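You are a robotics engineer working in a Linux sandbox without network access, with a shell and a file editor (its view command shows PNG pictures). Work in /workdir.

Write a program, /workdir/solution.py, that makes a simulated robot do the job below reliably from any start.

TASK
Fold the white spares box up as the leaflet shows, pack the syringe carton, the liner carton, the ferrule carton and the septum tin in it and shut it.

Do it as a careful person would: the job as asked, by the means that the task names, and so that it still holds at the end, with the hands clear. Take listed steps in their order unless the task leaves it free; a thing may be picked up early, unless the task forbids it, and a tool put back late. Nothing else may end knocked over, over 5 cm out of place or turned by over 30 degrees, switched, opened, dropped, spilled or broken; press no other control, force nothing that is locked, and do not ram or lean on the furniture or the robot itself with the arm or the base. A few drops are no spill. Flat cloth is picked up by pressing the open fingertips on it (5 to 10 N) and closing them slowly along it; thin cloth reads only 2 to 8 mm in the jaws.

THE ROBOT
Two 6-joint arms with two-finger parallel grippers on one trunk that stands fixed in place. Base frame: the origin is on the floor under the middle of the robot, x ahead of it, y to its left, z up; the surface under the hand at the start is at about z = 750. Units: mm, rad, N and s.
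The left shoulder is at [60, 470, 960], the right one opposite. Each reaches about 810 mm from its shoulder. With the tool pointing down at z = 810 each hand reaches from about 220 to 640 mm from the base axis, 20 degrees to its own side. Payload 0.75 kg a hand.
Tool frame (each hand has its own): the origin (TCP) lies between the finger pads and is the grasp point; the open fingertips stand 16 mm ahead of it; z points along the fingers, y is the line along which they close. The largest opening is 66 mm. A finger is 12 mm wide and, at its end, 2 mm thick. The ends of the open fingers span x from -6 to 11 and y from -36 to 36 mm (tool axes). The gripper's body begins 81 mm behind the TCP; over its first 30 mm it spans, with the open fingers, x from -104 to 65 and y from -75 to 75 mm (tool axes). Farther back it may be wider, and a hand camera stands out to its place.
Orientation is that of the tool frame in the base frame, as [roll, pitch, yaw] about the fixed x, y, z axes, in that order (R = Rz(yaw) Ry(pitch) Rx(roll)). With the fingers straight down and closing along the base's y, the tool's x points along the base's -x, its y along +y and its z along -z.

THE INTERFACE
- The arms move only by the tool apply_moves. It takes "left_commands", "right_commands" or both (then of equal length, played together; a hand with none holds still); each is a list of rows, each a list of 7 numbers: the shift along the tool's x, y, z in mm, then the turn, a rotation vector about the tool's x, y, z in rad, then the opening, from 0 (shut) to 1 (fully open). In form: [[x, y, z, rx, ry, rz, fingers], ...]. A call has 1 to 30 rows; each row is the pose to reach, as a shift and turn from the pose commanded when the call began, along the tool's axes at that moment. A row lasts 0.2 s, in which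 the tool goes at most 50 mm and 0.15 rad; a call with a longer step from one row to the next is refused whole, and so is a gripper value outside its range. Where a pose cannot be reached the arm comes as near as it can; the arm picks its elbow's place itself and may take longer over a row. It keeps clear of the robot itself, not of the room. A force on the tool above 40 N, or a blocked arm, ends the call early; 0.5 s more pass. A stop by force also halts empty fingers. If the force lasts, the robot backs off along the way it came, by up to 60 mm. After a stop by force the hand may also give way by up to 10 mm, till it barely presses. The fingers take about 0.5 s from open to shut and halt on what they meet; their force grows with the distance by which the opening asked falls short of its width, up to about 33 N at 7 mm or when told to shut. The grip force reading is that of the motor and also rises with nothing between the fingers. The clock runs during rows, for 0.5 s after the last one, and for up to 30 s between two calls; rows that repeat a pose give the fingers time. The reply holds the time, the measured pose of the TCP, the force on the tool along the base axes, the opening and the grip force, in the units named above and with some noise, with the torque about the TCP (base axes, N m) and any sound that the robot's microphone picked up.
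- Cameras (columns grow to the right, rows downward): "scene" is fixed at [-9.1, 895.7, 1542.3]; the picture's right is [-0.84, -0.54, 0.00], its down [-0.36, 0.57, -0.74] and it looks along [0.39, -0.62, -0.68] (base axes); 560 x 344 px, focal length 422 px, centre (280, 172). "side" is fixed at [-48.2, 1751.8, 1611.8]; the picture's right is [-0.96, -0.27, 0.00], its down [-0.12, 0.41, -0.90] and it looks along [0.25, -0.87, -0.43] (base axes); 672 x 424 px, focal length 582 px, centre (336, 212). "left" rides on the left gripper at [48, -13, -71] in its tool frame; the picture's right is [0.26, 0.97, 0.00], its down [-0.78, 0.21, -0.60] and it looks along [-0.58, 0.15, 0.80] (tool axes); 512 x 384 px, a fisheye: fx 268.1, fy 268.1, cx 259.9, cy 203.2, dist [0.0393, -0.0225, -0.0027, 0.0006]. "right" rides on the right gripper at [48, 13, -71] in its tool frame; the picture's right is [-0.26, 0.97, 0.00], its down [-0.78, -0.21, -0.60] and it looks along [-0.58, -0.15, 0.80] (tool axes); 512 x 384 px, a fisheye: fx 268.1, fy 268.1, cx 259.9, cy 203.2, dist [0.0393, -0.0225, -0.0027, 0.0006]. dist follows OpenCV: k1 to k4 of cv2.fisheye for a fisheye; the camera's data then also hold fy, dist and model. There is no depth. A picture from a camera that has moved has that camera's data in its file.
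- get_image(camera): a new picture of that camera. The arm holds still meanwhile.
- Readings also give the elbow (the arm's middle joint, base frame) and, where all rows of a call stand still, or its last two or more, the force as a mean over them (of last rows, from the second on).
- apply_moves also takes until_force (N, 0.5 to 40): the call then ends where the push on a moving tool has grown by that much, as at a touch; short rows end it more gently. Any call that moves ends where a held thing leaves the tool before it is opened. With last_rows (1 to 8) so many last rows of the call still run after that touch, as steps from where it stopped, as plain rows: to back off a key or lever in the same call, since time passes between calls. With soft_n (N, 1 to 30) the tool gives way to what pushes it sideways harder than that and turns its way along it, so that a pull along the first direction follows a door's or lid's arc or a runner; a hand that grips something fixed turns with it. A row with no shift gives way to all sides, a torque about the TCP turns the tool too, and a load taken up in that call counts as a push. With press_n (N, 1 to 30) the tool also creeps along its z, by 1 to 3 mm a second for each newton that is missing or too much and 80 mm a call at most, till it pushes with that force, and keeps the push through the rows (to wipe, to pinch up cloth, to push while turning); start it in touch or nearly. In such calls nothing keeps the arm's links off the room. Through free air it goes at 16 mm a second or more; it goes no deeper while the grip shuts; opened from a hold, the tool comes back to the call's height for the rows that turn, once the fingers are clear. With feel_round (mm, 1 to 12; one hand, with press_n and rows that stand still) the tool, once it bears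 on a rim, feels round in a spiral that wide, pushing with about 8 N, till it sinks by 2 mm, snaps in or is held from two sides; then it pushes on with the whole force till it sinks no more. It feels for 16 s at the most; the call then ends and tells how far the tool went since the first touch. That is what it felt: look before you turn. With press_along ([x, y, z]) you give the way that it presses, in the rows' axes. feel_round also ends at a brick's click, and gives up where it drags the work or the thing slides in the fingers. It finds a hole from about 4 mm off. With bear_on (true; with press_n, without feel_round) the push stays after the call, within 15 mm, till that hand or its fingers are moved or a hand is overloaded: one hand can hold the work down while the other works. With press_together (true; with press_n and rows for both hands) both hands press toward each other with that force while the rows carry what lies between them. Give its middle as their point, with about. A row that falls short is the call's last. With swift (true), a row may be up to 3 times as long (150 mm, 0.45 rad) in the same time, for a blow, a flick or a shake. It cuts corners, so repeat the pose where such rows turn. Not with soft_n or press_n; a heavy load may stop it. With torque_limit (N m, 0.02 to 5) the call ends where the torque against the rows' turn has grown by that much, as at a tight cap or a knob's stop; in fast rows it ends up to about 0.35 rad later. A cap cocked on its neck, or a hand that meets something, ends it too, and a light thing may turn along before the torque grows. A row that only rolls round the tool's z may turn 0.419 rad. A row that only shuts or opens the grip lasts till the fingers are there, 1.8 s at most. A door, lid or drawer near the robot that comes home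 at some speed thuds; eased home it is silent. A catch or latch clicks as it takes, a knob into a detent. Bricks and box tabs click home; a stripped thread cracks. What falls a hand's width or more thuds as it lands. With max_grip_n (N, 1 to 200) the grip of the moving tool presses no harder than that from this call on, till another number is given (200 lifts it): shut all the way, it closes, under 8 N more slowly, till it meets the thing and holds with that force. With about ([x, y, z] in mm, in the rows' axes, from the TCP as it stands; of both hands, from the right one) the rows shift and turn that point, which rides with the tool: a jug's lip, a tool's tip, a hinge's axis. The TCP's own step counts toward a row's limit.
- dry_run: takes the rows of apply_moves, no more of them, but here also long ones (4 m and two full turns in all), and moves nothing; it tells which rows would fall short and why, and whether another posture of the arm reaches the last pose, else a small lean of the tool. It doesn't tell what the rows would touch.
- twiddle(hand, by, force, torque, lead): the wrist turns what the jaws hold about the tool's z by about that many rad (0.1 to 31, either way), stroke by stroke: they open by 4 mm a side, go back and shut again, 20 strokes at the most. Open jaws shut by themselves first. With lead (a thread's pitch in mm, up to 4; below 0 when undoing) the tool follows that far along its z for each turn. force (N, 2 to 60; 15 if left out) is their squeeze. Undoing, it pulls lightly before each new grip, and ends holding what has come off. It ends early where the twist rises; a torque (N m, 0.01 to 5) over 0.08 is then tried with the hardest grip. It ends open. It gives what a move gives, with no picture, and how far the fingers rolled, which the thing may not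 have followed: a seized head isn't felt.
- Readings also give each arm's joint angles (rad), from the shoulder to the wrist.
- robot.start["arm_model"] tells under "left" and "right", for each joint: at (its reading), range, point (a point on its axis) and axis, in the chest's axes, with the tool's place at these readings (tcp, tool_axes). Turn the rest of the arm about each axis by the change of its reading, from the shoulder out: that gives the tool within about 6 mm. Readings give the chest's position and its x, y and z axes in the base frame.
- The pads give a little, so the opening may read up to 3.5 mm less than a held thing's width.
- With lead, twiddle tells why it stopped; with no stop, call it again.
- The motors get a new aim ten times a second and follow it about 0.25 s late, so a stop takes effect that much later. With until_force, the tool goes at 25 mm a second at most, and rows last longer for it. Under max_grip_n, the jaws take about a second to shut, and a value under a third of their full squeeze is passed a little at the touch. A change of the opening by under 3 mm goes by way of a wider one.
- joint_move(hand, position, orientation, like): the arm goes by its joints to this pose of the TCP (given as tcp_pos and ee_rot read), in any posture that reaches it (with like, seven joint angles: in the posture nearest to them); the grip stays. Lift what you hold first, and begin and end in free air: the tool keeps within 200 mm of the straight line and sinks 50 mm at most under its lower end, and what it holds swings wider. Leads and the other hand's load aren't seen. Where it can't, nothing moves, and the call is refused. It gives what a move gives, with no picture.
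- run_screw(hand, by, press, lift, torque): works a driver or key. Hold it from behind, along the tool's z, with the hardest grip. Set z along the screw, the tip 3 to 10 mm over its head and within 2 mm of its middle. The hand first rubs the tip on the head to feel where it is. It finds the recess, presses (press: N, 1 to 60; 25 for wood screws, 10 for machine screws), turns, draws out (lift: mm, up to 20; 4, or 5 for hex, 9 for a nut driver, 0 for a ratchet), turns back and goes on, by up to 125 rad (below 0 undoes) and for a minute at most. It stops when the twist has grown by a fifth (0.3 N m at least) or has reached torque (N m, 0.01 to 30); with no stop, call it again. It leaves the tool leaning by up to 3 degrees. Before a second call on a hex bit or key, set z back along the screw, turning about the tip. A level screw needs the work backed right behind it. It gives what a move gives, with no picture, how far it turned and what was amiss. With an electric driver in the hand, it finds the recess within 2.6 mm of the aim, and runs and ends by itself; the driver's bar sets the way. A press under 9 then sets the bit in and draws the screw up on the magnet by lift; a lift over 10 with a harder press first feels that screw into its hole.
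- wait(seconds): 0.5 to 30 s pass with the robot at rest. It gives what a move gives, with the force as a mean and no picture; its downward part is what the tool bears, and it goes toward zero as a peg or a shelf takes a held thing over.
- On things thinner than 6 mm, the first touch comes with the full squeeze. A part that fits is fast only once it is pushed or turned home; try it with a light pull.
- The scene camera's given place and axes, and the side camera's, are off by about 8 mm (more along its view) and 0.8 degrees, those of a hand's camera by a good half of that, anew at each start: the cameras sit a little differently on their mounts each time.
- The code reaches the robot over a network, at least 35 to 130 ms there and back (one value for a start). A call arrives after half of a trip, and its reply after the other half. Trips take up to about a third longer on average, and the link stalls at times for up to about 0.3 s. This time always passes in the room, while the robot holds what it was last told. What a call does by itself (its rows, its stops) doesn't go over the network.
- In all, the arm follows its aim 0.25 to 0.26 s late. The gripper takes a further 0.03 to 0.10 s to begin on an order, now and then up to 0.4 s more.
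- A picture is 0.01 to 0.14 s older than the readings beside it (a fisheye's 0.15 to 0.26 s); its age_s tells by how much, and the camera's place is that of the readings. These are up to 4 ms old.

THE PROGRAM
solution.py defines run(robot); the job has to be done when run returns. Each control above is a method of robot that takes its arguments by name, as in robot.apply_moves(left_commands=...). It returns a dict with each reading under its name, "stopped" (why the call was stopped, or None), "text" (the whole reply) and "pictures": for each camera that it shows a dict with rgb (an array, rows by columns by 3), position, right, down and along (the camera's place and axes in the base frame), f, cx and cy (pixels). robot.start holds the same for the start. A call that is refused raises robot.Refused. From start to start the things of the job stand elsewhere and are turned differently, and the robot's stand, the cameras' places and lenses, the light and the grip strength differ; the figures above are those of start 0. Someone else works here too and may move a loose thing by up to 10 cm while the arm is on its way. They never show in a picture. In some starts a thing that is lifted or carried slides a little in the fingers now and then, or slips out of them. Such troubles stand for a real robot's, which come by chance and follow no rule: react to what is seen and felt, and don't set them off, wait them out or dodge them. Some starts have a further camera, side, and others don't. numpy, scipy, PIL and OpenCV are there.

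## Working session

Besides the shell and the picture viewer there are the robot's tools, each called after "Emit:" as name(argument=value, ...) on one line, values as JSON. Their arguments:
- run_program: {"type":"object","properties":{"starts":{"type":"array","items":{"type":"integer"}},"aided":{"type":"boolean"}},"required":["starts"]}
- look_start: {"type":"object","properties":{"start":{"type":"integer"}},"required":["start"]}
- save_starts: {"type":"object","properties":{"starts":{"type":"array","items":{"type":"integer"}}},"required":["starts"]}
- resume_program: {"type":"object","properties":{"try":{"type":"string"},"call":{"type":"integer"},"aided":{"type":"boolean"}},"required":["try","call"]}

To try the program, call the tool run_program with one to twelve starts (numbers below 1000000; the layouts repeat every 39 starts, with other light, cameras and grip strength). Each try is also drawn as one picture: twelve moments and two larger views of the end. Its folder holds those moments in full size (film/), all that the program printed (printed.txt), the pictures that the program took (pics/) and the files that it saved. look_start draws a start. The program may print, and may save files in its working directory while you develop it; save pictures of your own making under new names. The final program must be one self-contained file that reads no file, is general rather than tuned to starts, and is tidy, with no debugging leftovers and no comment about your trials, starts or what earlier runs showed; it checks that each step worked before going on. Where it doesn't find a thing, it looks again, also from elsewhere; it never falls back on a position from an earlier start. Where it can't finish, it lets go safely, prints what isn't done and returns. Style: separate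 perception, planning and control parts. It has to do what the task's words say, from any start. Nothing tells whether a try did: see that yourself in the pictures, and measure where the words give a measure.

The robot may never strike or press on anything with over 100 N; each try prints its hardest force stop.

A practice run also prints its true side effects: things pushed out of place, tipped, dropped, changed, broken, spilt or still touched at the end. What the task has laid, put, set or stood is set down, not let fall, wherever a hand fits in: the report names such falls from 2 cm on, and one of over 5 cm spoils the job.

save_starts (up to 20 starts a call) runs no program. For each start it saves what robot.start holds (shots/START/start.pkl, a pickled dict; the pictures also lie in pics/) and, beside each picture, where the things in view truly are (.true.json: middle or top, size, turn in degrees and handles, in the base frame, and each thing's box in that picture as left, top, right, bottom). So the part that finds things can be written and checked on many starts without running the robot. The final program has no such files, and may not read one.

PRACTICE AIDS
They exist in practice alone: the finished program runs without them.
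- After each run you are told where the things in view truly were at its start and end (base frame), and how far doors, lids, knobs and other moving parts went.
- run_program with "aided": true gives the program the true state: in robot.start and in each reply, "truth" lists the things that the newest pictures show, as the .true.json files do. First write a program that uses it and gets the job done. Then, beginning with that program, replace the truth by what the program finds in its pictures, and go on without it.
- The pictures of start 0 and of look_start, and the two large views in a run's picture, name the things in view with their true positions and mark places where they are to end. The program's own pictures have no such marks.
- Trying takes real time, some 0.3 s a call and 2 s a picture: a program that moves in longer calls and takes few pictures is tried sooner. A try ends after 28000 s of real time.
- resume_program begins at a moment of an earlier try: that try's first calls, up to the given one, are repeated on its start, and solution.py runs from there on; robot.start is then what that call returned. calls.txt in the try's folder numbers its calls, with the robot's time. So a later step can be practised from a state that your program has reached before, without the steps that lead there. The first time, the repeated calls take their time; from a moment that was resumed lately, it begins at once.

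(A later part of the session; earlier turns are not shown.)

Emit:
run_program(starts=[1576,1577,1579,1596,1591,1602,1604,1610,1612,1621,1633,1637], aided=false)

```text
start 1576: the program ran to its end; ended at 1061 s after 491 calls; force stops 0; side effects: none; picture: runs/102_start1576/film.png
truly, at the start (base frame, mm): white spares box middle [375.0, 392.0, 751.0], turned 15.0 degrees; syringe carton middle [433.0, -16.0, 764.0], turned -99.0 degrees; white spares box inside top [374.0, 394.0, 753.0], turned 15.0 degrees; liner carton middle [357.0, 9.0, 763.0], turned -104.0 degrees; ferrule carton middle [280.0, 56.0, 763.0], turned -97.0 degrees; septum tin middle [264.0, -29.0, 764.0], turned -101.0 degrees; grey picking tray middle [347.0, 1.0, 756.0], turned -101.0 degrees; headspace cap middle [605.0, 36.0, 821.0], turned -90.0 degrees; white spares box front wall middle [402.0, 288.0, 751.0], turned to -0.0 degrees (shut 90.0, open 0.0); headspace vial middle [605.0, 36.0, 787.0], turned -90.0 degrees; headspace cap middle [613.0, 88.0, 821.0], turned -90.0 degrees; white spares box wall top middle [410.0, 259.0, 751.0], turned to -0.0 degrees (shut 90.0, open 0.0); white spares box right side middle [489.0, 422.0, 751.0], turned to 0.0 degrees (shut 90.0, open 0.0); lab beaker middle [615.0, -50.0, 797.0], turned -90.0 degrees; white spares box right front ear middle [516.0, 318.0, 751.0], turned to -0.0 degrees (shut 90.0, open 0.0); white spares box inner wall middle [417.0, 230.0, 751.0], turned to -0.0 degrees (shut 90.0, open 0.0)
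truly, at the end (base frame, mm): white spares box middle [387.0, 208.0, 751.0], turned -3.0 degrees; syringe carton middle [386.0, 178.0, 763.0], turned -4.0 degrees; white spares box inside top [387.0, 209.0, 753.0], turned -3.0 degrees; liner carton middle [359.0, 229.0, 762.0], turned -180.0 degrees; ferrule carton middle [394.0, 266.0, 762.0], turned -179.0 degrees; septum tin middle [438.0, 217.0, 763.0], turned -154.0 degrees; white spares box left front ear middle [320.0, 133.0, 778.0], turned to 89.6 degrees (shut 90.0, open 0.0); white spares box wall top middle [382.0, 129.0, 805.0], turned to 80.9 degrees (shut 90.0, open 0.0); white spares box front wall middle [382.0, 126.0, 778.0], turned to 89.5 degrees (shut 90.0, open 0.0); white spares box inner wall middle [382.0, 133.0, 779.0], turned to 98.3 degrees (shut 90.0, open 0.0); white spares box lid flap middle [383.0, 137.0, 776.0], turned to 86.7 degrees (shut 90.0, open 0.0); white spares box left side middle [295.0, 213.0, 778.0], turned to 89.7 degrees (shut 90.0, open 0.0); white spares box left lid wing middle [301.0, 216.0, 781.0], turned to 90.9 degrees (shut 90.0, open 0.0); grey picking tray middle [349.0, -9.0, 756.0], turned -100.0 degrees; white spares box lid middle [387.0, 213.0, 801.0], turned to 93.4 degrees (shut 90.0, open 0.0); white spares box right front ear middle [444.0, 126.0, 778.0], turned to 89.6 degrees (shut 90.0, open 0.0)
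truly, parts that move: white spares box front wall turns from 90 (shut) to 0 (open) degrees: -0 at the start, -0 to 92.3 on the way, 89.5 at the end; white spares box wall top turns from 90 (shut) to 0 (open) degrees: -0 at the start, -0 to 81.2 on the way, 80.9 at the end; white spares box right side turns from 90 (shut) to 0 (open) degrees: 0 at the start, 0 to 143.6 on the way, 89.6 at the end; white spares box right front ear turns from 90 (shut) to 0 (open) degrees: -0 at the start, -15.8 to 157.3 on the way, 89.6 at the end; white spares box inner wall turns from 90 (shut) to 0 (open) degrees: -0 at the start, -0 to 116.1 on the way, 98.3 at the end; white spares box left front ear turns from 90 (shut) to 0 (open) degrees: -0 at the start, -16.1 to 160.3 on the way, 89.6 at the end; white spares box left side turns from 90 (shut) to 0 (open) degrees: 0 at the start, 0 to 143.7 on the way, 89.7 at the end; white spares box back wall turns from 90 (shut) to 0 (open) degrees: -0 at the start, -1.2 to 90.6 on the way, 89.1 at the end
The box is folded, packed and shut.

start 1577: the program ran to its end; ended at 1629 s after 740 calls; force stops 0; side effects: none; picture: runs/102_start1577/film.png
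truly, at the start (base frame, mm): white spares box middle [490.0, 296.0, 751.0], turned 0.0 degrees; syringe carton middle [456.0, -182.0, 764.0], turned 156.0 degrees; white spares box inside top [490.0, 298.0, 753.0], turned 0.0 degrees; liner carton middle [500.0, -115.0, 763.0], turned 151.0 degrees; ferrule carton middle [565.0, -53.0, 763.0], turned 158.0 degrees; septum tin middle [487.0, -15.0, 764.0], turned 154.0 degrees; white spares box left front ear middle [372.0, 188.0, 751.0], turned to -0.0 degrees (shut 90.0, open 0.0); white spares box left side middle [372.0, 296.0, 751.0], turned to 0.0 degrees (shut 90.0, open 0.0); white spares box front wall middle [490.0, 188.0, 751.0], turned to -0.0 degrees (shut 90.0, open 0.0); white spares box wall top middle [490.0, 158.0, 751.0], turned to -0.0 degrees (shut 90.0, open 0.0); white spares box inner wall middle [490.0, 128.0, 751.0], turned to -0.0 degrees (shut 90.0, open 0.0); microfibre cloth middle [413.0, -512.0, 753.0], its own corners [[314.0, -410.0, 753.0], [309.0, -604.0, 753.0], [505.0, -611.0, 753.0], [510.0, -416.0, 754.0]], 100% lying open; white spares box left back ear middle [372.0, 403.0, 751.0], turned to 0.0 degrees (shut 90.0, open 0.0); white spares box back wall middle [490.0, 404.0, 751.0], turned to -0.0 degrees (shut 90.0, open 0.0); white spares box right front ear middle [608.0, 188.0, 751.0], turned to -0.0 degrees (shut 90.0, open 0.0); white spares box right side middle [608.0, 296.0, 751.0], turned to 0.0 degrees (shut 90.0, open 0.0)
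truly, at the end (base frame, mm): white spares box middle [416.0, 217.0, 751.0], turned -4.0 degrees; syringe carton middle [413.0, 186.0, 763.0], turned -4.0 degrees; white spares box inside top [416.0, 219.0, 753.0], turned -4.0 degrees; liner carton middle [384.0, 236.0, 762.0], turned -179.0 degrees; ferrule carton middle [424.0, 277.0, 762.0], turned 173.0 degrees; septum tin middle [464.0, 232.0, 763.0], turned -103.0 degrees; white spares box left front ear middle [349.0, 143.0, 778.0], turned to 89.6 degrees (shut 90.0, open 0.0); white spares box wall top middle [411.0, 139.0, 805.0], turned to 78.8 degrees (shut 90.0, open 0.0); white spares box lid flap middle [412.0, 147.0, 784.0], turned to 88.3 degrees (shut 90.0, open 0.0); white spares box front wall middle [411.0, 136.0, 778.0], turned to 89.6 degrees (shut 90.0, open 0.0); white spares box inner wall middle [411.0, 143.0, 780.0], turned to 100.3 degrees (shut 90.0, open 0.0); white spares box left lid wing middle [330.0, 226.0, 785.0], turned to 91.6 degrees (shut 90.0, open 0.0); white spares box left side middle [325.0, 223.0, 778.0], turned to 89.2 degrees (shut 90.0, open 0.0); white spares box lid middle [417.0, 224.0, 805.0], turned to 91.5 degrees (shut 90.0, open 0.0); white spares box right front ear middle [473.0, 135.0, 778.0], turned to 89.6 degrees (shut 90.0, open 0.0); white spares box left back ear middle [359.0, 300.0, 778.0], turned to 89.5 degrees (shut 90.0, open 0.0)
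truly, parts that move: white spares box left front ear turns from 90 (shut) to 0 (open) degrees: -0 at the start, -12.7 to 157.1 on the way, 89.6 at the end; white spares box left side turns from 90 (shut) to 0 (open) degrees: 0 at the start, 0 to 142.3 on the way, 89.2 at the end; white spares box front wall turns from 90 (shut) to 0 (open) degrees: -0 at the start, -0 to 92.7 on the way, 89.6 at the end; white spares box wall top turns from 90 (shut) to 0 (open) degrees: -0 at the start, -0.1 to 80.7 on the way, 78.8 at the end; white spares box inner wall turns from 90 (shut) to 0 (open) degrees: -0 at the start, -0 to 122.1 on the way, 100.3 at the end; white spares box left back ear turns from 90 (shut) to 0 (open) degrees: 0 at the start, -12.9 to 159.6 on the way, 89.5 at the end; white spares box back wall turns from 90 (shut) to 0 (open) degrees: -0 at the start, -1.4 to 90.6 on the way, 87.9 at the end; white spares box right front ear turns from 90 (shut) to 0 (open) degrees: -0 at the start, -11.6 to 156.4 on the way, 89.6 at the end
Trying again to turn an ear in: the box cannot be made out
Trying again to turn an ear in: the box cannot be made out
The box is folded, packed and shut.

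start 1579: the program ran to its end; ended at 1439 s after 646 calls; force stops 1, the hardest at 40 N; side effects: none; picture: runs/102_start1579/film.png
truly, at the start (base frame, mm): white spares box middle [396.0, 392.0, 751.0], turned 29.0 degrees; syringe carton middle [496.0, 98.0, 764.0], turned -15.0 degrees; white spares box inside top [395.0, 394.0, 753.0], turned 29.0 degrees; liner carton middle [463.0, 25.0, 763.0], turned -20.0 degrees; ferrule carton middle [408.0, -46.0, 763.0], turned -13.0 degrees; septum tin middle [491.0, -72.0, 764.0], turned -17.0 degrees; grey picking tray middle [470.0, 14.0, 756.0], turned -17.0 degrees; white spares box left front ear middle [346.0, 240.0, 751.0], turned to -0.0 degrees (shut 90.0, open 0.0); white spares box left side middle [293.0, 334.0, 751.0], turned to 0.0 degrees (shut 90.0, open 0.0); white spares box front wall middle [449.0, 298.0, 751.0], turned to -0.0 degrees (shut 90.0, open 0.0); white spares box wall top middle [464.0, 272.0, 751.0], turned to -0.0 degrees (shut 90.0, open 0.0); white spares box inner wall middle [478.0, 246.0, 751.0], turned to -0.0 degrees (shut 90.0, open 0.0); white spares box left back ear middle [240.0, 428.0, 751.0], turned to 0.0 degrees (shut 90.0, open 0.0); white spares box back wall middle [343.0, 486.0, 751.0], turned to -0.0 degrees (shut 90.0, open 0.0); white spares box right front ear middle [552.0, 356.0, 751.0], turned to -0.0 degrees (shut 90.0, open 0.0); white spares box right side middle [499.0, 450.0, 751.0], turned to -0.0 degrees (shut 90.0, open 0.0)
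truly, at the end (base frame, mm): white spares box middle [389.0, 225.0, 751.0], turned -3.0 degrees; syringe carton middle [388.0, 186.0, 763.0], turned -5.0 degrees; white spares box inside top [389.0, 227.0, 753.0], turned -3.0 degrees; liner carton middle [361.0, 237.0, 762.0], turned 178.0 degrees; ferrule carton middle [394.0, 282.0, 762.0], turned 178.0 degrees; septum tin middle [440.0, 238.0, 763.0], turned -32.0 degrees; white spares box left front ear middle [323.0, 150.0, 778.0], turned to 89.6 degrees (shut 90.0, open 0.0); white spares box wall top middle [386.0, 147.0, 805.0], turned to 81.5 degrees (shut 90.0, open 0.0); white spares box front wall middle [386.0, 143.0, 778.0], turned to 89.5 degrees (shut 90.0, open 0.0); white spares box inner wall middle [386.0, 150.0, 779.0], turned to 97.6 degrees (shut 90.0, open 0.0); white spares box lid flap middle [386.0, 155.0, 777.0], turned to 85.8 degrees (shut 90.0, open 0.0); white spares box left side middle [298.0, 229.0, 778.0], turned to 89.6 degrees (shut 90.0, open 0.0); white spares box left lid wing middle [303.0, 233.0, 781.0], turned to 91.6 degrees (shut 90.0, open 0.0); white spares box lid middle [390.0, 232.0, 802.0], turned to 94.1 degrees (shut 90.0, open 0.0); white spares box right front ear middle [448.0, 144.0, 778.0], turned to 89.6 degrees (shut 90.0, open 0.0); microfibre cloth middle [363.0, -412.0, 753.0], its own corners [[264.0, -310.0, 753.0], [259.0, -504.0, 753.0], [455.0, -511.0, 753.0], [460.0, -316.0, 754.0]], 100% lying open
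truly, parts that move: white spares box left front ear turns from 90 (shut) to 0 (open) degrees: -0 at the start, -17.7 to 159.9 on the way, 89.6 at the end; white spares box left side turns from 90 (shut) to 0 (open) degrees: 0 at the start, 0 to 144.3 on the way, 89.6 at the end; white spares box front wall turns from 90 (shut) to 0 (open) degrees: -0 at the start, -0 to 93.4 on the way, 89.5 at the end; white spares box wall top turns from 90 (shut) to 0 (open) degrees: -0 at the start, -0 to 90.5 on the way, 81.5 at the end; white spares box inner wall turns from 90 (shut) to 0 (open) degrees: -0 at the start, -0 to 108.6 on the way, 97.6 at the end; white spares box left back ear turns from 90 (shut) to 0 (open) degrees: 0 at the start, -18 to 160.6 on the way, 89.5 at the end; white spares box back wall turns from 90 (shut) to 0 (open) degrees: -0 at the start, -0.6 to 90.6 on the way, 87.6 at the end; white spares box right front ear turns from 90 (shut) to 0 (open) degrees: -0 at the start, -6.2 to 160.1 on the way, 89.6 at the end
Trying again to lock the front wall: the inner wall rests on the ears
Trying again to lock the front wall: stopped in row 3 (left hand): the force on the tool passed its limit at 40 N (the readings are from after the stop); the commanded pose is now the measured one
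The box is folded, packed and shut.

start 1596: the program ran to its end; ended at 1246 s after 584 calls; force stops 1, the hardest at 45 N; side effects: none; picture: runs/102_start1596/film.png
truly, at the start (base frame, mm): white spares box middle [470.0, 337.0, 751.0], turned 15.0 degrees; syringe carton middle [540.0, -122.0, 764.0], turned -136.0 degrees; white spares box inside top [470.0, 339.0, 753.0], turned 15.0 degrees; liner carton middle [493.0, -56.0, 763.0], turned -141.0 degrees; ferrule carton middle [461.0, 28.0, 763.0], turned -134.0 degrees; septum tin middle [396.0, -30.0, 764.0], turned -138.0 degrees; grey picking tray middle [481.0, -57.0, 756.0], turned -138.0 degrees; white spares box back wall middle [442.0, 442.0, 751.0], turned to -0.0 degrees (shut 90.0, open 0.0); white spares box left back ear middle [328.0, 410.0, 751.0], turned to 0.0 degrees (shut 90.0, open 0.0); white spares box left side middle [356.0, 307.0, 751.0], turned to 0.0 degrees (shut 90.0, open 0.0); white spares box left front ear middle [384.0, 203.0, 751.0], turned to -0.0 degrees (shut 90.0, open 0.0); white spares box right back ear middle [556.0, 471.0, 751.0], turned to 0.0 degrees (shut 90.0, open 0.0); white spares box right side middle [584.0, 367.0, 751.0], turned to 0.0 degrees (shut 90.0, open 0.0); white spares box lid middle [416.0, 541.0, 751.0], turned to 0.0 degrees (shut 90.0, open 0.0); white spares box front wall middle [498.0, 232.0, 751.0], turned to -0.0 degrees (shut 90.0, open 0.0); white spares box inner wall middle [513.0, 175.0, 751.0], turned to -0.0 degrees (shut 90.0, open 0.0)
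truly, at the end (base frame, mm): white spares box middle [408.0, 205.0, 751.0], turned -2.0 degrees; syringe carton middle [409.0, 174.0, 763.0], turned -4.0 degrees; white spares box inside top [408.0, 207.0, 753.0], turned -2.0 degrees; liner carton middle [381.0, 225.0, 762.0], turned 179.0 degrees; ferrule carton middle [413.0, 265.0, 762.0], turned -6.0 degrees; septum tin middle [454.0, 216.0, 763.0], turned -43.0 degrees; white spares box left front ear middle [343.0, 129.0, 778.0], turned to 89.6 degrees (shut 90.0, open 0.0); white spares box wall top middle [405.0, 127.0, 805.0], turned to 79.2 degrees (shut 90.0, open 0.0); white spares box front wall middle [405.0, 124.0, 778.0], turned to 89.6 degrees (shut 90.0, open 0.0); white spares box inner wall middle [405.0, 131.0, 780.0], turned to 99.9 degrees (shut 90.0, open 0.0); white spares box lid flap middle [406.0, 135.0, 779.0], turned to 86.3 degrees (shut 90.0, open 0.0); white spares box left side middle [316.0, 208.0, 778.0], turned to 89.5 degrees (shut 90.0, open 0.0); white spares box left lid wing middle [322.0, 212.0, 782.0], turned to 92.8 degrees (shut 90.0, open 0.0); white spares box lid middle [408.0, 212.0, 803.0], turned to 93.5 degrees (shut 90.0, open 0.0); white spares box right front ear middle [468.0, 125.0, 778.0], turned to 89.6 degrees (shut 90.0, open 0.0); white spares box left back ear middle [348.0, 286.0, 778.0], turned to 89.5 degrees (shut 90.0, open 0.0)
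truly, parts that move: white spares box back wall turns from 90 (shut) to 0 (open) degrees: -0 at the start, -1 to 90.6 on the way, 87.7 at the end; white spares box left back ear turns from 90 (shut) to 0 (open) degrees: 0 at the start, -12.1 to 160 on the way, 89.5 at the end; white spares box left side turns from 90 (shut) to 0 (open) degrees: 0 at the start, 0 to 141.9 on the way, 89.5 at the end; white spares box left front ear turns from 90 (shut) to 0 (open) degrees: -0 at the start, -11.9 to 160.4 on the way, 89.6 at the end; white spares box right back ear turns from 90 (shut) to 0 (open) degrees: 0 at the start, -9.3 to 158.4 on the way, 89.5 at the end; white spares box right side turns from 90 (shut) to 0 (open) degrees: 0 at the start, 0 to 140.6 on the way, 89.5 at the end; white spares box lid turns from 90 (shut) to 0 (open) degrees: 0 at the start, -0.2 to 93.5 on the way, 93.5 at the end; white spares box front wall turns from 90 (shut) to 0 (open) degrees: -0 at the start, -0 to 93.8 on the way, 89.6 at the end
Trying again to lock the front wall: stopped in row 3 (left hand): the force on the tool passed its limit at 45 N (the readings are from after the stop); the commanded pose is now the measured one
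Trying again to pack the septum tin: no hold on the septum tin
The box is folded, packed and shut.

start 1591: the program ran to its end; ended at 1349 s after 671 calls; force stops 8, the hardest at 41 N; side effects: none; picture: runs/102_start1591/film.png
truly, at the start (base frame, mm): white spares box middle [442.0, 306.0, 751.0], turned 0.0 degrees; syringe carton middle [509.0, -12.0, 764.0], turned -39.0 degrees; white spares box inside top [442.0, 308.0, 753.0], turned 0.0 degrees; liner carton middle [450.0, -67.0, 763.0], turned -44.0 degrees; ferrule carton middle [371.0, -110.0, 763.0], turned -37.0 degrees; septum tin middle [437.0, -166.0, 764.0], turned -41.0 degrees; white spares box left side middle [324.0, 307.0, 751.0], turned to 0.0 degrees (shut 90.0, open 0.0); white spares box left front ear middle [323.0, 199.0, 751.0], turned to -0.0 degrees (shut 90.0, open 0.0); white spares box front wall middle [441.0, 198.0, 751.0], turned to -0.0 degrees (shut 90.0, open 0.0); white spares box left back ear middle [324.0, 414.0, 751.0], turned to 0.0 degrees (shut 90.0, open 0.0); white spares box back wall middle [442.0, 415.0, 751.0], turned to -0.0 degrees (shut 90.0, open 0.0); white spares box wall top middle [441.0, 168.0, 751.0], turned to -0.0 degrees (shut 90.0, open 0.0); white spares box inner wall middle [441.0, 139.0, 751.0], turned to -0.0 degrees (shut 90.0, open 0.0); white spares box right side middle [560.0, 306.0, 751.0], turned to 0.0 degrees (shut 90.0, open 0.0); grey picking tray middle [452.0, -79.0, 756.0], turned -41.0 degrees; white spares box right front ear middle [559.0, 198.0, 751.0], turned to -0.0 degrees (shut 90.0, open 0.0)
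truly, at the end (base frame, mm): white spares box middle [351.0, 224.0, 751.0], turned -10.0 degrees; syringe carton middle [509.0, -13.0, 764.0], turned -39.0 degrees; white spares box inside top [351.0, 225.0, 753.0], turned -10.0 degrees; liner carton middle [450.0, -67.0, 763.0], turned -44.0 degrees; ferrule carton middle [371.0, -110.0, 763.0], turned -37.0 degrees; septum tin middle [437.0, -166.0, 764.0], turned -41.0 degrees; white spares box wall top middle [331.0, 112.0, 797.0], turned to 45.0 degrees (shut 90.0, open 0.0); white spares box inner wall middle [335.0, 137.0, 808.0], turned to 64.7 degrees (shut 90.0, open 0.0); white spares box right back ear middle [432.0, 296.0, 781.0], turned to 74.8 degrees (shut 90.0, open 0.0); white spares box front wall middle [333.0, 127.0, 773.0], turned to 52.1 degrees (shut 90.0, open 0.0); white spares box left front ear middle [273.0, 157.0, 781.0], turned to 88.3 degrees (shut 90.0, open 0.0); white spares box left back ear middle [301.0, 318.0, 781.0], turned to 79.6 degrees (shut 90.0, open 0.0); white spares box back wall middle [370.0, 330.0, 751.0], turned to -0.0 degrees (shut 90.0, open 0.0); white spares box right side middle [444.0, 207.0, 778.0], turned to 83.7 degrees (shut 90.0, open 0.0); white spares box right front ear middle [401.0, 134.0, 781.0], turned to 87.5 degrees (shut 90.0, open 0.0); white spares box lid middle [389.0, 431.0, 751.0], turned to 0.0 degrees (shut 90.0, open 0.0)
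truly, parts that move: white spares box left side turns from 90 (shut) to 0 (open) degrees: 0 at the start, 0 to 142.8 on the way, 83.7 at the end; white spares box left front ear turns from 90 (shut) to 0 (open) degrees: -0 at the start, -13.9 to 153.9 on the way, 88.3 at the end; white spares box front wall turns from 90 (shut) to 0 (open) degrees: -0 at the start, -0 to 93.4 on the way, 52.1 at the end; white spares box left back ear turns from 90 (shut) to 0 (open) degrees: 0 at the start, -14.1 to 157.5 on the way, 79.6 at the end; white spares box back wall turns from 90 (shut) to 0 (open) degrees: -0 at the start, -1.6 to 2.6 on the way, -0 at the end; white spares box wall top turns from 90 (shut) to 0 (open) degrees: -0 at the start, -0.1 to 88.3 on the way, 45 at the end; white spares box inner wall turns from 90 (shut) to 0 (open) degrees: -0 at the start, -0 to 109.5 on the way, 64.7 at the end; white spares box right side turns from 90 (shut) to 0 (open) degrees: 0 at the start, 0 to 143 on the way, 83.7 at the end
Trying again to fold a side up: stopped in row 2 (left hand): the force on the tool passed its limit at 40 N (the readings are from after the stop); the commanded pose is now the measured one
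Trying again to lock the front wall: the inner wall rests on the ears
Trying again to lock the front wall: stopped in row 4 (left hand): the force on the tool passed its limit at 40 N (the readings are from after the stop); the commanded pose is now the measured one
Trying again to lock the front wall: left hand out of reach, approached as far as the arm can: row 6 (row 6: the arm would meet the other arm; short by 2.0 mm and 0.052 rad)
Trying again to lock the front wall: stopped in row 4 (left hand): the force on the tool passed its limit at 40 N (the readings are from after the stop); the commanded pose is now the measured one
Trying again to lock the front wall: stopped in row 3 (left hand): the force on the tool passed its limit at 40 N (the readings are from after the stop); the commanded pose is now the measured one
Trouble in locking the front wall: could not lock the front wall
Trying again to lock the front wall: stopped in row 4 (left hand): the force on the tool passed its limit at 40 N (the readings are from after the stop); the commanded pose is now the measured one
Trying again to lock the front wall: the inner wall rests on the ears
Trying again to lock the front wall: stopped in row 4 (left hand): the force on the tool passed its limit at 40 N (the readings are from after the stop); the commanded pose is now the measured one
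Trying again to lock the front wall: the inner wall rests on the ears
Trying again to lock the front wall: stopped in row 3 (left hand): the force on the tool passed its limit at 41 N (the readings are from after the stop); the commanded pose is now the measured one
Trying again to lock the front wall: stopped in row 2 (left hand): the force on the tool passed its limit at 40 N (the readings are from after the stop); the commanded pose is now the measured one
Trouble in locking the front wall: could not lock the front wall
Not done: locking the front wall, raising the back wall, folding the wings and the flap, packing the four things, shutting the lid

start 1602: the program ran to its end; ended at 1211 s after 540 calls; force stops 0; side effects: none; picture: runs/102_start1602/film.png
truly, at the start (base frame, mm): white spares box middle [389.0, 212.0, 751.0], turned -4.0 degrees; syringe carton middle [431.0, -115.0, 764.0], turned -83.0 degrees; white spares box inside top [389.0, 213.0, 753.0], turned -4.0 degrees; liner carton middle [350.0, -112.0, 763.0], turned -88.0 degrees; ferrule carton middle [264.0, -87.0, 763.0], turned -81.0 degrees; septum tin middle [271.0, -173.0, 764.0], turned -85.0 degrees; grey picking tray middle [343.0, -122.0, 756.0], turned -85.0 degrees; white spares box front wall middle [381.0, 103.0, 751.0], turned to -0.0 degrees (shut 90.0, open 0.0); white spares box left front ear middle [264.0, 112.0, 751.0], turned to -0.0 degrees (shut 90.0, open 0.0); white spares box wall top middle [379.0, 74.0, 751.0], turned to -0.0 degrees (shut 90.0, open 0.0); headspace cap middle [605.0, -114.0, 821.0], turned -90.0 degrees; white spares box inner wall middle [377.0, 44.0, 751.0], turned to -0.0 degrees (shut 90.0, open 0.0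); white spares box left side middle [271.0, 219.0, 751.0], turned to 0.0 degrees (shut 90.0, open 0.0); lab beaker middle [615.0, -200.0, 797.0], turned -90.0 degrees; headspace vial middle [605.0, -114.0, 787.0], turned -90.0 degrees; headspace cap middle [613.0, -62.0, 821.0], turned -90.0 degrees
truly, at the end (base frame, mm): white spares box middle [393.0, 219.0, 751.0], turned -2.0 degrees; syringe carton middle [393.0, 186.0, 763.0], turned -1.0 degrees; white spares box inside top [393.0, 220.0, 753.0], turned -2.0 degrees; liner carton middle [368.0, 237.0, 762.0], turned 2.0 degrees; ferrule carton middle [399.0, 277.0, 762.0], turned -4.0 degrees; septum tin middle [443.0, 235.0, 763.0], turned -110.0 degrees; white spares box left front ear middle [329.0, 142.0, 778.0], turned to 89.6 degrees (shut 90.0, open 0.0); white spares box wall top middle [391.0, 140.0, 805.0], turned to 78.1 degrees (shut 90.0, open 0.0); white spares box front wall middle [391.0, 137.0, 778.0], turned to 89.6 degrees (shut 90.0, open 0.0); white spares box inner wall middle [391.0, 144.0, 780.0], turned to 100.9 degrees (shut 90.0, open 0.0); white spares box lid flap middle [391.0, 148.0, 780.0], turned to 86.9 degrees (shut 90.0, open 0.0); white spares box left side middle [301.0, 221.0, 778.0], turned to 89.5 degrees (shut 90.0, open 0.0); white spares box left lid wing middle [306.0, 225.0, 783.0], turned to 90.3 degrees (shut 90.0, open 0.0); white spares box lid middle [393.0, 225.0, 803.0], turned to 93.0 degrees (shut 90.0, open 0.0); white spares box right front ear middle [453.0, 139.0, 778.0], turned to 89.6 degrees (shut 90.0, open 0.0); white spares box left back ear middle [333.0, 297.0, 778.0], turned to 92.2 degrees (shut 90.0, open 0.0)
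truly, parts that move: white spares box front wall turns from 90 (shut) to 0 (open) degrees: -0 at the start, -0 to 92.3 on the way, 89.6 at the end; white spares box left front ear turns from 90 (shut) to 0 (open) degrees: -0 at the start, -11.6 to 153.7 on the way, 89.6 at the end; white spares box wall top turns from 90 (shut) to 0 (open) degrees: -0 at the start, -0.1 to 80.1 on the way, 78.1 at the end; white spares box inner wall turns from 90 (shut) to 0 (open) degrees: -0 at the start, -0 to 111.8 on the way, 100.9 at the end; white spares box left side turns from 90 (shut) to 0 (open) degrees: 0 at the start, 0 to 141.8 on the way, 89.5 at the end; white spares box back wall turns from 90 (shut) to 0 (open) degrees: -0 at the start, -2.1 to 90.6 on the way, 87.9 at the end; white spares box left back ear turns from 90 (shut) to 0 (open) degrees: 0 at the start, -11.8 to 160.2 on the way, 92.2 at the end; white spares box lid turns from 90 (shut) to 0 (open) degrees: 0 at the start, -0.8 to 93 on the way, 93 at the end
The box is folded, packed and shut.

start 1604: the program ran to its end; ended at 1225 s after 562 calls; force stops 0; side effects: none; picture: runs/102_start1604/film.png
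truly, at the start (base frame, mm): white spares box middle [435.0, 283.0, 751.0], turned 15.0 degrees; syringe carton middle [495.0, -16.0, 764.0], turned -12.0 degrees; white spares box inside top [434.0, 284.0, 753.0], turned 15.0 degrees; liner carton middle [466.0, -92.0, 763.0], turned -17.0 degrees; ferrule carton middle [415.0, -166.0, 763.0], turned -10.0 degrees; septum tin middle [500.0, -186.0, 764.0], turned -14.0 degrees; grey picking tray middle [474.0, -102.0, 756.0], turned -14.0 degrees; white spares box left side middle [321.0, 252.0, 751.0], turned to 0.0 degrees (shut 90.0, open 0.0); white spares box left front ear middle [349.0, 148.0, 751.0], turned to -0.0 degrees (shut 90.0, open 0.0); white spares box front wall middle [463.0, 178.0, 751.0], turned to -0.0 degrees (shut 90.0, open 0.0); white spares box wall top middle [471.0, 150.0, 751.0], turned to -0.0 degrees (shut 90.0, open 0.0); white spares box left back ear middle [293.0, 356.0, 751.0], turned to 0.0 degrees (shut 90.0, open 0.0); white spares box inner wall middle [479.0, 121.0, 751.0], turned to -0.0 degrees (shut 90.0, open 0.0); white spares box back wall middle [406.0, 387.0, 751.0], turned to -0.0 degrees (shut 90.0, open 0.0); headspace cap middle [655.0, -64.0, 821.0], turned -90.0 degrees; lab beaker middle [665.0, -150.0, 797.0], turned -90.0 degrees
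truly, at the end (base frame, mm): white spares box middle [406.0, 204.0, 751.0], turned -10.0 degrees; syringe carton middle [400.0, 172.0, 763.0], turned -10.0 degrees; white spares box inside top [406.0, 205.0, 753.0], turned -10.0 degrees; liner carton middle [377.0, 228.0, 762.0], turned 169.0 degrees; ferrule carton middle [452.0, 255.0, 762.0], turned -12.0 degrees; septum tin middle [459.0, 211.0, 763.0], turned -93.0 degrees; white spares box left front ear middle [331.0, 138.0, 778.0], turned to 89.6 degrees (shut 90.0, open 0.0); white spares box wall top middle [392.0, 126.0, 805.0], turned to 81.0 degrees (shut 90.0, open 0.0); white spares box lid flap middle [393.0, 135.0, 785.0], turned to 88.1 degrees (shut 90.0, open 0.0); white spares box front wall middle [391.0, 123.0, 778.0], turned to 89.5 degrees (shut 90.0, open 0.0); white spares box inner wall middle [393.0, 130.0, 779.0], turned to 98.2 degrees (shut 90.0, open 0.0); white spares box left lid wing middle [321.0, 223.0, 785.0], turned to 90.6 degrees (shut 90.0, open 0.0); white spares box left side middle [316.0, 220.0, 778.0], turned to 89.6 degrees (shut 90.0, open 0.0); white spares box lid middle [407.0, 211.0, 806.0], turned to 91.6 degrees (shut 90.0, open 0.0); white spares box right front ear middle [453.0, 115.0, 778.0], turned to 89.6 degrees (shut 90.0, open 0.0); white spares box left back ear middle [359.0, 292.0, 778.0], turned to 89.5 degrees (shut 90.0, open 0.0)
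truly, parts that move: white spares box left side turns from 90 (shut) to 0 (open) degrees: 0 at the start, 0 to 144.2 on the way, 89.6 at the end; white spares box left front ear turns from 90 (shut) to 0 (open) degrees: -0 at the start, -17.3 to 160.1 on the way, 89.6 at the end; white spares box front wall turns from 90 (shut) to 0 (open) degrees: -0 at the start, -0 to 92.1 on the way, 89.5 at the end; white spares box wall top turns from 90 (shut) to 0 (open) degrees: -0 at the start, -0.1 to 81.8 on the way, 81 at the end; white spares box left back ear turns from 90 (shut) to 0 (open) degrees: 0 at the start, -17.5 to 159.8 on the way, 89.5 at the end; white spares box inner wall turns from 90 (shut) to 0 (open) degrees: -0 at the start, -0 to 108.5 on the way, 98.2 at the end; white spares box back wall turns from 90 (shut) to 0 (open) degrees: -0 at the start, -0.9 to 90.5 on the way, 87.5 at the end; white spares box right side turns from 90 (shut) to 0 (open) degrees: 0 at the start, 0 to 143.7 on the way, 91 at the end
Trying again to fold a side up: no hold on side_l
The box is folded, packed and shut.

start 1610: the program ran to its end; ended at 1210 s after 566 calls; force stops 2, the hardest at 40 N; side effects: none; picture: runs/102_start1610/film.png
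truly, at the start (base frame, mm): white spares box middle [451.0, 300.0, 751.0], turned 6.0 degrees; syringe carton middle [354.0, -67.0, 764.0], turned 63.0 degrees; white spares box inside top [451.0, 302.0, 753.0], turned 6.0 degrees; liner carton middle [419.0, -114.0, 763.0], turned 58.0 degrees; ferrule carton middle [478.0, -183.0, 763.0], turned 65.0 degrees; septum tin middle [519.0, -106.0, 764.0], turned 61.0 degrees; white spares box left front ear middle [345.0, 181.0, 751.0], turned to -0.0 degrees (shut 90.0, open 0.0); white spares box left side middle [333.0, 288.0, 751.0], turned to 0.0 degrees (shut 90.0, open 0.0); white spares box front wall middle [462.0, 193.0, 751.0], turned to -0.0 degrees (shut 90.0, open 0.0); white spares box wall top middle [465.0, 163.0, 751.0], turned to -0.0 degrees (shut 90.0, open 0.0); white spares box inner wall middle [468.0, 134.0, 751.0], turned to -0.0 degrees (shut 90.0, open 0.0); grey picking tray middle [431.0, -109.0, 756.0], turned 61.0 degrees; white spares box left back ear middle [322.0, 395.0, 751.0], turned to 0.0 degrees (shut 90.0, open 0.0); white spares box back wall middle [440.0, 408.0, 751.0], turned to -0.0 degrees (shut 90.0, open 0.0); white spares box right front ear middle [579.0, 206.0, 751.0], turned to -0.0 degrees (shut 90.0, open 0.0); white spares box right side middle [568.0, 313.0, 751.0], turned to 0.0 degrees (shut 90.0, open 0.0)
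truly, at the end (base frame, mm): white spares box middle [383.0, 208.0, 751.0], turned -2.0 degrees; syringe carton middle [382.0, 172.0, 763.0], turned 177.0 degrees; white spares box inside top [383.0, 210.0, 753.0], turned -2.0 degrees; liner carton middle [354.0, 223.0, 762.0], turned -3.0 degrees; ferrule carton middle [389.0, 266.0, 762.0], turned 177.0 degrees; septum tin middle [434.0, 223.0, 763.0], turned 127.0 degrees; white spares box left front ear middle [317.0, 133.0, 778.0], turned to 89.6 degrees (shut 90.0, open 0.0); white spares box wall top middle [380.0, 130.0, 805.0], turned to 81.9 degrees (shut 90.0, open 0.0); white spares box front wall middle [379.0, 127.0, 778.0], turned to 89.5 degrees (shut 90.0, open 0.0); white spares box lid flap middle [380.0, 138.0, 783.0], turned to 87.6 degrees (shut 90.0, open 0.0); white spares box inner wall middle [380.0, 134.0, 779.0], turned to 97.2 degrees (shut 90.0, open 0.0); white spares box left lid wing middle [296.0, 216.0, 784.0], turned to 90.8 degrees (shut 90.0, open 0.0); white spares box left side middle [291.0, 212.0, 778.0], turned to 89.3 degrees (shut 90.0, open 0.0); white spares box lid middle [383.0, 215.0, 805.0], turned to 92.1 degrees (shut 90.0, open 0.0); white spares box right front ear middle [442.0, 127.0, 778.0], turned to 89.6 degrees (shut 90.0, open 0.0); white spares box left back ear middle [324.0, 289.0, 778.0], turned to 89.4 degrees (shut 90.0, open 0.0)
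truly, parts that move: white spares box left front ear turns from 90 (shut) to 0 (open) degrees: -0 at the start, -17.3 to 159.7 on the way, 89.6 at the end; white spares box left side turns from 90 (shut) to 0 (open) degrees: 0 at the start, 0 to 144.1 on the way, 89.3 at the end; white spares box front wall turns from 90 (shut) to 0 (open) degrees: -0 at the start, -0 to 94.4 on the way, 89.5 at the end; white spares box wall top turns from 90 (shut) to 0 (open) degrees: -0 at the start, -0.1 to 81.9 on the way, 81.9 at the end; white spares box inner wall turns from 90 (shut) to 0 (open) degrees: -0 at the start, -0 to 109.5 on the way, 97.2 at the end; white spares box left back ear turns from 90 (shut) to 0 (open) degrees: 0 at the start, -17.5 to 159.7 on the way, 89.4 at the end; white spares box back wall turns from 90 (shut) to 0 (open) degrees: -0 at the start, -1 to 90.6 on the way, 87.6 at the end; white spares box right front ear turns from 90 (shut) to 0 (open) degrees: -0 at the start, -8.6 to 156.2 on the way, 89.6 at the end
Trying again to lock the front wall: stopped in row 4 (left hand): the force on the tool passed its limit at 40 N (the readings are from after the stop); the commanded pose is now the measured one
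Trying again to lock the front wall: stopped in row 4 (left hand): the force on the tool passed its limit at 40 N (the readings are from after the stop); the commanded pose is now the measured one
Trying again to pack the liner carton: no hold on the liner carton
The box is folded, packed and shut.

start 1612: the program ran to its end; ended at 619 s after 266 calls; force stops 0; side effects: none; picture: runs/102_start1612/film.png
truly, at the start (base frame, mm): white spares box middle [459.0, 167.0, 751.0], turned 7.0 degrees; syringe carton middle [442.0, -293.0, 764.0], turned -158.0 degrees; white spares box inside top [458.0, 168.0, 753.0], turned 7.0 degrees; liner carton middle [423.0, -215.0, 763.0], turned -163.0 degrees; ferrule carton middle [424.0, -125.0, 763.0], turned -156.0 degrees; septum tin middle [343.0, -155.0, 764.0], turned -160.0 degrees; white spares box left front ear middle [356.0, 45.0, 751.0], turned to -0.0 degrees (shut 90.0, open 0.0); white spares box left side middle [342.0, 151.0, 751.0], turned to 0.0 degrees (shut 90.0, open 0.0); white spares box front wall middle [473.0, 59.0, 751.0], turned to -0.0 degrees (shut 90.0, open 0.0); white spares box wall top middle [477.0, 30.0, 751.0], turned to -0.0 degrees (shut 90.0, open 0.0); white spares box inner wall middle [480.0, 0.0, 751.0], turned to -0.0 degrees (shut 90.0, open 0.0); white spares box left back ear middle [328.0, 258.0, 751.0], turned to 0.0 degrees (shut 90.0, open 0.0); grey picking tray middle [411.0, -211.0, 756.0], turned -160.0 degrees; white spares box back wall middle [445.0, 274.0, 751.0], turned to -0.0 degrees (shut 90.0, open 0.0); white spares box right front ear middle [590.0, 75.0, 751.0], turned to -0.0 degrees (shut 90.0, open 0.0); white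 spares box right side middle [576.0, 182.0, 751.0], turned to 0.0 degrees (shut 90.0, open 0.0)
truly, at the end (base frame, mm): white spares box middle [464.0, 203.0, 751.0], turned 36.0 degrees; syringe carton middle [442.0, -293.0, 764.0], turned -158.0 degrees; white spares box inside top [463.0, 204.0, 753.0], turned 36.0 degrees; liner carton middle [423.0, -215.0, 763.0], turned -163.0 degrees; ferrule carton middle [424.0, -125.0, 763.0], turned -156.0 degrees; septum tin middle [343.0, -155.0, 764.0], turned -160.0 degrees; white spares box left back ear middle [359.0, 234.0, 781.0], turned to 73.5 degrees (shut 90.0, open 0.0); white spares box left side middle [387.0, 147.0, 778.0], turned to 82.9 degrees (shut 90.0, open 0.0); white spares box back wall middle [401.0, 291.0, 752.0], turned to 0.1 degrees (shut 90.0, open 0.0); white spares box right back ear middle [466.0, 323.0, 781.0], turned to 50.8 degrees (shut 90.0, open 0.0); white spares box left front ear middle [449.0, 60.0, 778.0], turned to -1.1 degrees (shut 90.0, open 0.0); white spares box right side middle [541.0, 258.0, 778.0], turned to 83.1 degrees (shut 90.0, open 0.0); microfibre cloth middle [362.0, -562.0, 753.0], its own corners [[264.0, -460.0, 753.0], [259.0, -654.0, 753.0], [454.0, -661.0, 753.0], [460.0, -466.0, 754.0]], 100% lying open; grey picking tray middle [411.0, -211.0, 756.0], turned -160.0 degrees; white spares box left lid wing middle [251.0, 314.0, 752.0], turned to 0.3 degrees (shut 90.0, open 0.0); white spares box front wall middle [527.0, 115.0, 752.0], turned to 0.4 degrees (shut 90.0, open 0.0)
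truly, parts that move: white spares box left front ear turns from 90 (shut) to 0 (open) degrees: -0 at the start, -12.8 to 0.4 on the way, -1.1 at the end; white spares box left side turns from 90 (shut) to 0 (open) degrees: 0 at the start, 0 to 142.3 on the way, 82.9 at the end; white spares box front wall turns from 90 (shut) to 0 (open) degrees: -0 at the start, -0 to 1.2 on the way, 0.4 at the end; white spares box wall top turns from 90 (shut) to 0 (open) degrees: -0 at the start, -0.1 to 0.1 on the way, 0.1 at the end; white spares box inner wall turns from 90 (shut) to 0 (open) degrees: -0 at the start, -0.1 to -0 on the way, -0 at the end; white spares box left back ear turns from 90 (shut) to 0 (open) degrees: 0 at the start, -13 to 150 on the way, 73.5 at the end; white spares box back wall turns from 90 (shut) to 0 (open) degrees: -0 at the start, -1.6 to 1.5 on the way, 0.1 at the end; white spares box right front ear turns from 90 (shut) to 0 (open) degrees: -0 at the start, -12.9 to 0.5 on the way, -0.9 at the end
Trying again to turn an ear in: the box cannot be made out
Trying again to turn an ear in: the box cannot be made out
Trying again to turn an ear in: the box cannot be made out
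Trying again to turn an ear in: the box cannot be made out
Trouble in folding the sides and ears: could not turn an ear in
Trying again to move the box: the box cannot be made out
Trying again to move the box: the box cannot be made out
Trying again to move the box: the box cannot be made out
Trouble in folding the sides and ears: could not move the box
Not done: folding the sides and ears, locking the front wall, raising the back wall, folding the wings and the flap, packing the four things, shutting the lid

start 1621: the program ran to its end; ended at 1151 s after 548 calls; force stops 0; side effects: none; picture: runs/102_start1621/film.png
truly, at the start (base frame, mm): white spares box middle [342.0, 217.0, 751.0], turned -17.0 degrees; syringe carton middle [391.0, -51.0, 764.0], turned 12.0 degrees; white spares box inside top [343.0, 219.0, 753.0], turned -17.0 degrees; liner carton middle [395.0, -132.0, 763.0], turned 7.0 degrees; ferrule carton middle [377.0, -220.0, 763.0], turned 14.0 degrees; septum tin middle [463.0, -205.0, 764.0], turned 10.0 degrees; grey picking tray middle [406.0, -138.0, 756.0], turned 10.0 degrees; white spares box front wall middle [310.0, 114.0, 751.0], turned to -0.0 degrees (shut 90.0, open 0.0); white spares box wall top middle [301.0, 86.0, 751.0], turned to -0.0 degrees (shut 90.0, open 0.0); white spares box inner wall middle [292.0, 57.0, 751.0], turned to -0.0 degrees (shut 90.0, open 0.0); white spares box right front ear middle [422.0, 79.0, 751.0], turned to -0.0 degrees (shut 90.0, open 0.0); headspace cap middle [605.0, -114.0, 821.0], turned -90.0 degrees; white spares box left front ear middle [197.0, 150.0, 751.0], turned to -0.0 degrees (shut 90.0, open 0.0); white spares box right side middle [455.0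, 182.0, 751.0], turned to 0.0 degrees (shut 90.0, open 0.0); headspace cap middle [613.0, -62.0, 821.0], turned -90.0 degrees; white spares box left side middle [229.0, 253.0, 751.0], turned to 0.0 degrees (shut 90.0, open 0.0)
truly, at the end (base frame, mm): white spares box middle [375.0, 226.0, 751.0], turned -7.0 degrees; syringe carton middle [368.0, 188.0, 763.0], turned -6.0 degrees; white spares box inside top [375.0, 228.0, 753.0], turned -7.0 degrees; liner carton middle [348.0, 241.0, 762.0], turned -6.0 degrees; ferrule carton middle [383.0, 279.0, 762.0], turned -6.0 degrees; septum tin middle [430.0, 235.0, 763.0], turned 169.0 degrees; white spares box left front ear middle [304.0, 155.0, 778.0], turned to 89.6 degrees (shut 90.0, open 0.0); white spares box wall top middle [366.0, 148.0, 805.0], turned to 80.4 degrees (shut 90.0, open 0.0); white spares box front wall middle [366.0, 145.0, 778.0], turned to 89.5 degrees (shut 90.0, open 0.0); white spares box inner wall middle [366.0, 152.0, 780.0], turned to 98.8 degrees (shut 90.0, open 0.0); white spares box lid flap middle [367.0, 156.0, 781.0], turned to 87.1 degrees (shut 90.0, open 0.0); white spares box left side middle [284.0, 237.0, 778.0], turned to 90.2 degrees (shut 90.0, open 0.0); white spares box left lid wing middle [290.0, 240.0, 783.0], turned to 92.6 degrees (shut 90.0, open 0.0); white spares box lid middle [376.0, 233.0, 804.0], turned to 92.7 degrees (shut 90.0, open 0.0); white spares box right front ear middle [428.0, 141.0, 778.0], turned to 89.6 degrees (shut 90.0, open 0.0); white spares box left back ear middle [322.0, 310.0, 778.0], turned to 91.7 degrees (shut 90.0, open 0.0)
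truly, parts that move: white spares box front wall turns from 90 (shut) to 0 (open) degrees: -0 at the start, -0 to 92.9 on the way, 89.5 at the end; white spares box wall top turns from 90 (shut) to 0 (open) degrees: -0 at the start, -0.1 to 80.7 on the way, 80.4 at the end; white spares box inner wall turns from 90 (shut) to 0 (open) degrees: -0 at the start, -0.1 to 121.7 on the way, 98.8 at the end; white spares box right front ear turns from 90 (shut) to 0 (open) degrees: -0 at the start, -8.4 to 160.9 on the way, 89.6 at the end; white spares box left front ear turns from 90 (shut) to 0 (open) degrees: -0 at the start, -10.5 to 159 on the way, 89.6 at the end; white spares box right side turns from 90 (shut) to 0 (open) degrees: 0 at the start, 0 to 140.3 on the way, 89.4 at the end; white spares box left side turns from 90 (shut) to 0 (open) degrees: 0 at the start, 0 to 141.3 on the way, 90.2 at the end; white spares box back wall turns from 90 (shut) to 0 (open) degrees: -0 at the start, -1.4 to 90.6 on the way, 87.8 at the end
The box is folded, packed and shut.

start 1633: the program ran to its end; ended at 1047 s after 500 calls; force stops 0; side effects: none; picture: runs/102_start1633/film.png
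truly, at the start (base frame, mm): white spares box middle [374.0, 211.0, 751.0], turned -5.0 degrees; syringe carton middle [381.0, -360.0, 764.0], turned -168.0 degrees; white spares box inside top [374.0, 213.0, 753.0], turned -5.0 degrees; liner carton middle [377.0, -280.0, 763.0], turned -173.0 degrees; ferrule carton middle [394.0, -191.0, 763.0], turned -166.0 degrees; septum tin middle [308.0, -206.0, 764.0], turned -170.0 degrees; white spares box left front ear middle [247.0, 115.0, 751.0], turned to -0.0 degrees (shut 90.0, open 0.0); white spares box inner wall middle [359.0, 44.0, 751.0], turned to -0.0 degrees (shut 90.0, open 0.0); white spares box wall top middle [362.0, 74.0, 751.0], turned to -0.0 degrees (shut 90.0, open 0.0); white spares box front wall middle [364.0, 103.0, 751.0], turned to -0.0 degrees (shut 90.0, open 0.0); grey picking tray middle [366.0, -273.0, 756.0], turned -170.0 degrees; white spares box left side middle [256.0, 222.0, 751.0], turned to 0.0 degrees (shut 90.0, open 0.0); headspace cap middle [605.0, -164.0, 821.0], turned -90.0 degrees; white spares box right front ear middle [482.0, 94.0, 751.0], turned to -0.0 degrees (shut 90.0, open 0.0); headspace cap middle [613.0, -112.0, 821.0], turned -90.0 degrees; lab beaker middle [615.0, -250.0, 797.0], turned -90.0 degrees
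truly, at the end (base frame, mm): white spares box middle [379.0, 216.0, 751.0], turned -8.0 degrees; syringe carton middle [377.0, 183.0, 763.0], turned 172.0 degrees; white spares box inside top [380.0, 217.0, 753.0], turned -8.0 degrees; liner carton middle [354.0, 234.0, 762.0], turned 177.0 degrees; ferrule carton middle [391.0, 275.0, 762.0], turned 171.0 degrees; septum tin middle [431.0, 224.0, 763.0], turned 104.0 degrees; white spares box left front ear middle [307.0, 147.0, 778.0], turned to 89.6 degrees (shut 90.0, open 0.0); white spares box wall top middle [369.0, 138.0, 805.0], turned to 80.0 degrees (shut 90.0, open 0.0); white spares box front wall middle [368.0, 135.0, 778.0], turned to 89.5 degrees (shut 90.0, open 0.0); white spares box inner wall middle [369.0, 142.0, 780.0], turned to 99.1 degrees (shut 90.0, open 0.0); white spares box lid flap middle [370.0, 145.0, 778.0], turned to 88.5 degrees (shut 90.0, open 0.0); white spares box left lid wing middle [294.0, 230.0, 782.0], turned to 91.5 degrees (shut 90.0, open 0.0); white spares box left side middle [289.0, 228.0, 778.0], turned to 89.4 degrees (shut 90.0, open 0.0); white spares box lid middle [380.0, 221.0, 802.0], turned to 91.7 degrees (shut 90.0, open 0.0); white spares box right front ear middle [430.0, 129.0, 778.0], turned to 89.6 degrees (shut 90.0, open 0.0); grey picking tray middle [366.0, -273.0, 756.0], turned -170.0 degrees
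truly, parts that move: white spares box left front ear turns from 90 (shut) to 0 (open) degrees: -0 at the start, -14.8 to 162.2 on the way, 89.6 at the end; white spares box inner wall turns from 90 (shut) to 0 (open) degrees: -0 at the start, -0 to 119.3 on the way, 99.1 at the end; white spares box wall top turns from 90 (shut) to 0 (open) degrees: -0 at the start, -0.1 to 80.8 on the way, 80 at the end; white spares box front wall turns from 90 (shut) to 0 (open) degrees: -0 at the start, -0 to 92.7 on the way, 89.5 at the end; white spares box left side turns from 90 (shut) to 0 (open) degrees: 0 at the start, 0 to 143.3 on the way, 89.4 at the end; white spares box right front ear turns from 90 (shut) to 0 (open) degrees: -0 at the start, -15.6 to 155 on the way, 89.6 at the end; white spares box back wall turns from 90 (shut) to 0 (open) degrees: -0 at the start, -0.9 to 90.6 on the way, 89.9 at the end; white spares box left back ear turns from 90 (shut) to 0 (open) degrees: 0 at the start, -15 to 159.3 on the way, 89.8 at the end
The box is folded, packed and shut.

start 1637: the program ran to its end; ended at 1060 s after 483 calls; force stops 0; side effects: none; picture: runs/102_start1637/film.png
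truly, at the start (base frame, mm): white spares box middle [356.0, 263.0, 751.0], turned 3.0 degrees; syringe carton middle [382.0, -99.0, 764.0], turned 21.0 degrees; white spares box inside top [356.0, 265.0, 753.0], turned 3.0 degrees; liner carton middle [398.0, -178.0, 763.0], turned 16.0 degrees; ferrule carton middle [394.0, -268.0, 763.0], turned 23.0 degrees; septum tin middle [477.0, -240.0, 764.0], turned 19.0 degrees; grey picking tray middle [410.0, -182.0, 756.0], turned 19.0 degrees; white spares box wall top middle [364.0, 125.0, 751.0], turned to -0.0 degrees (shut 90.0, open 0.0); white spares box front wall middle [362.0, 155.0, 751.0], turned to -0.0 degrees (shut 90.0, open 0.0); white spares box inner wall middle [366.0, 96.0, 751.0], turned to -0.0 degrees (shut 90.0, open 0.0); white spares box left front ear middle [244.0, 149.0, 751.0], turned to -0.0 degrees (shut 90.0, open 0.0); headspace cap middle [605.0, -114.0, 821.0], turned -90.0 degrees; lab beaker middle [615.0, -200.0, 797.0], turned -90.0 degrees; white spares box left side middle [238.0, 256.0, 751.0], turned to 0.0 degrees (shut 90.0, open 0.0); white spares box right front ear middle [480.0, 162.0, 751.0], turned to -0.0 degrees (shut 90.0, open 0.0); headspace vial middle [605.0, -114.0, 787.0], turned -90.0 degrees
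truly, at the end (base frame, mm): white spares box middle [382.0, 214.0, 751.0], turned -9.0 degrees; syringe carton middle [373.0, 179.0, 763.0], turned -9.0 degrees; white spares box inside top [383.0, 215.0, 753.0], turned -9.0 degrees; liner carton middle [355.0, 231.0, 762.0], turned 170.0 degrees; ferrule carton middle [391.0, 270.0, 762.0], turned -8.0 degrees; septum tin middle [435.0, 221.0, 763.0], turned -159.0 degrees; white spares box left front ear middle [308.0, 146.0, 778.0], turned to 89.6 degrees (shut 90.0, open 0.0); white spares box wall top middle [370.0, 136.0, 805.0], turned to 81.7 degrees (shut 90.0, open 0.0); white spares box front wall middle [369.0, 133.0, 778.0], turned to 89.5 degrees (shut 90.0, open 0.0); white spares box lid flap middle [371.0, 144.0, 783.0], turned to 87.4 degrees (shut 90.0, open 0.0); white spares box inner wall middle [370.0, 140.0, 779.0], turned to 97.5 degrees (shut 90.0, open 0.0); white spares box left lid wing middle [298.0, 231.0, 784.0], turned to 92.7 degrees (shut 90.0, open 0.0); white spares box left side middle [292.0, 228.0, 778.0], turned to 89.3 degrees (shut 90.0, open 0.0); white spares box lid middle [384.0, 221.0, 805.0], turned to 92.3 degrees (shut 90.0, open 0.0); white spares box right front ear middle [431.0, 126.0, 778.0], turned to 89.6 degrees (shut 90.0, open 0.0); white spares box left back ear middle [333.0, 301.0, 778.0], turned to 89.4 degrees (shut 90.0, open 0.0)
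truly, parts that move: white spares box wall top turns from 90 (shut) to 0 (open) degrees: -0 at the start, -0 to 81.9 on the way, 81.7 at the end; white spares box front wall turns from 90 (shut) to 0 (open) degrees: -0 at the start, -0 to 92 on the way, 89.5 at the end; white spares box inner wall turns from 90 (shut) to 0 (open) degrees: -0 at the start, -0.1 to 108.9 on the way, 97.5 at the end; white spares box left front ear turns from 90 (shut) to 0 (open) degrees: -0 at the start, -15.1 to 159.9 on the way, 89.6 at the end; white spares box left side turns from 90 (shut) to 0 (open) degrees: 0 at the start, 0 to 143.4 on the way, 89.3 at the end; white spares box right front ear turns from 90 (shut) to 0 (open) degrees: -0 at the start, -6.5 to 159.4 on the way, 89.6 at the end; white spares box back wall turns from 90 (shut) to 0 (open) degrees: -0 at the start, -1.5 to 90.6 on the way, 87.6 at the end; white spares box right side turns from 90 (shut) to 0 (open) degrees: 0 at the start, 0 to 139.1 on the way, 89.3 at the end
The box is folded, packed and shut.
```

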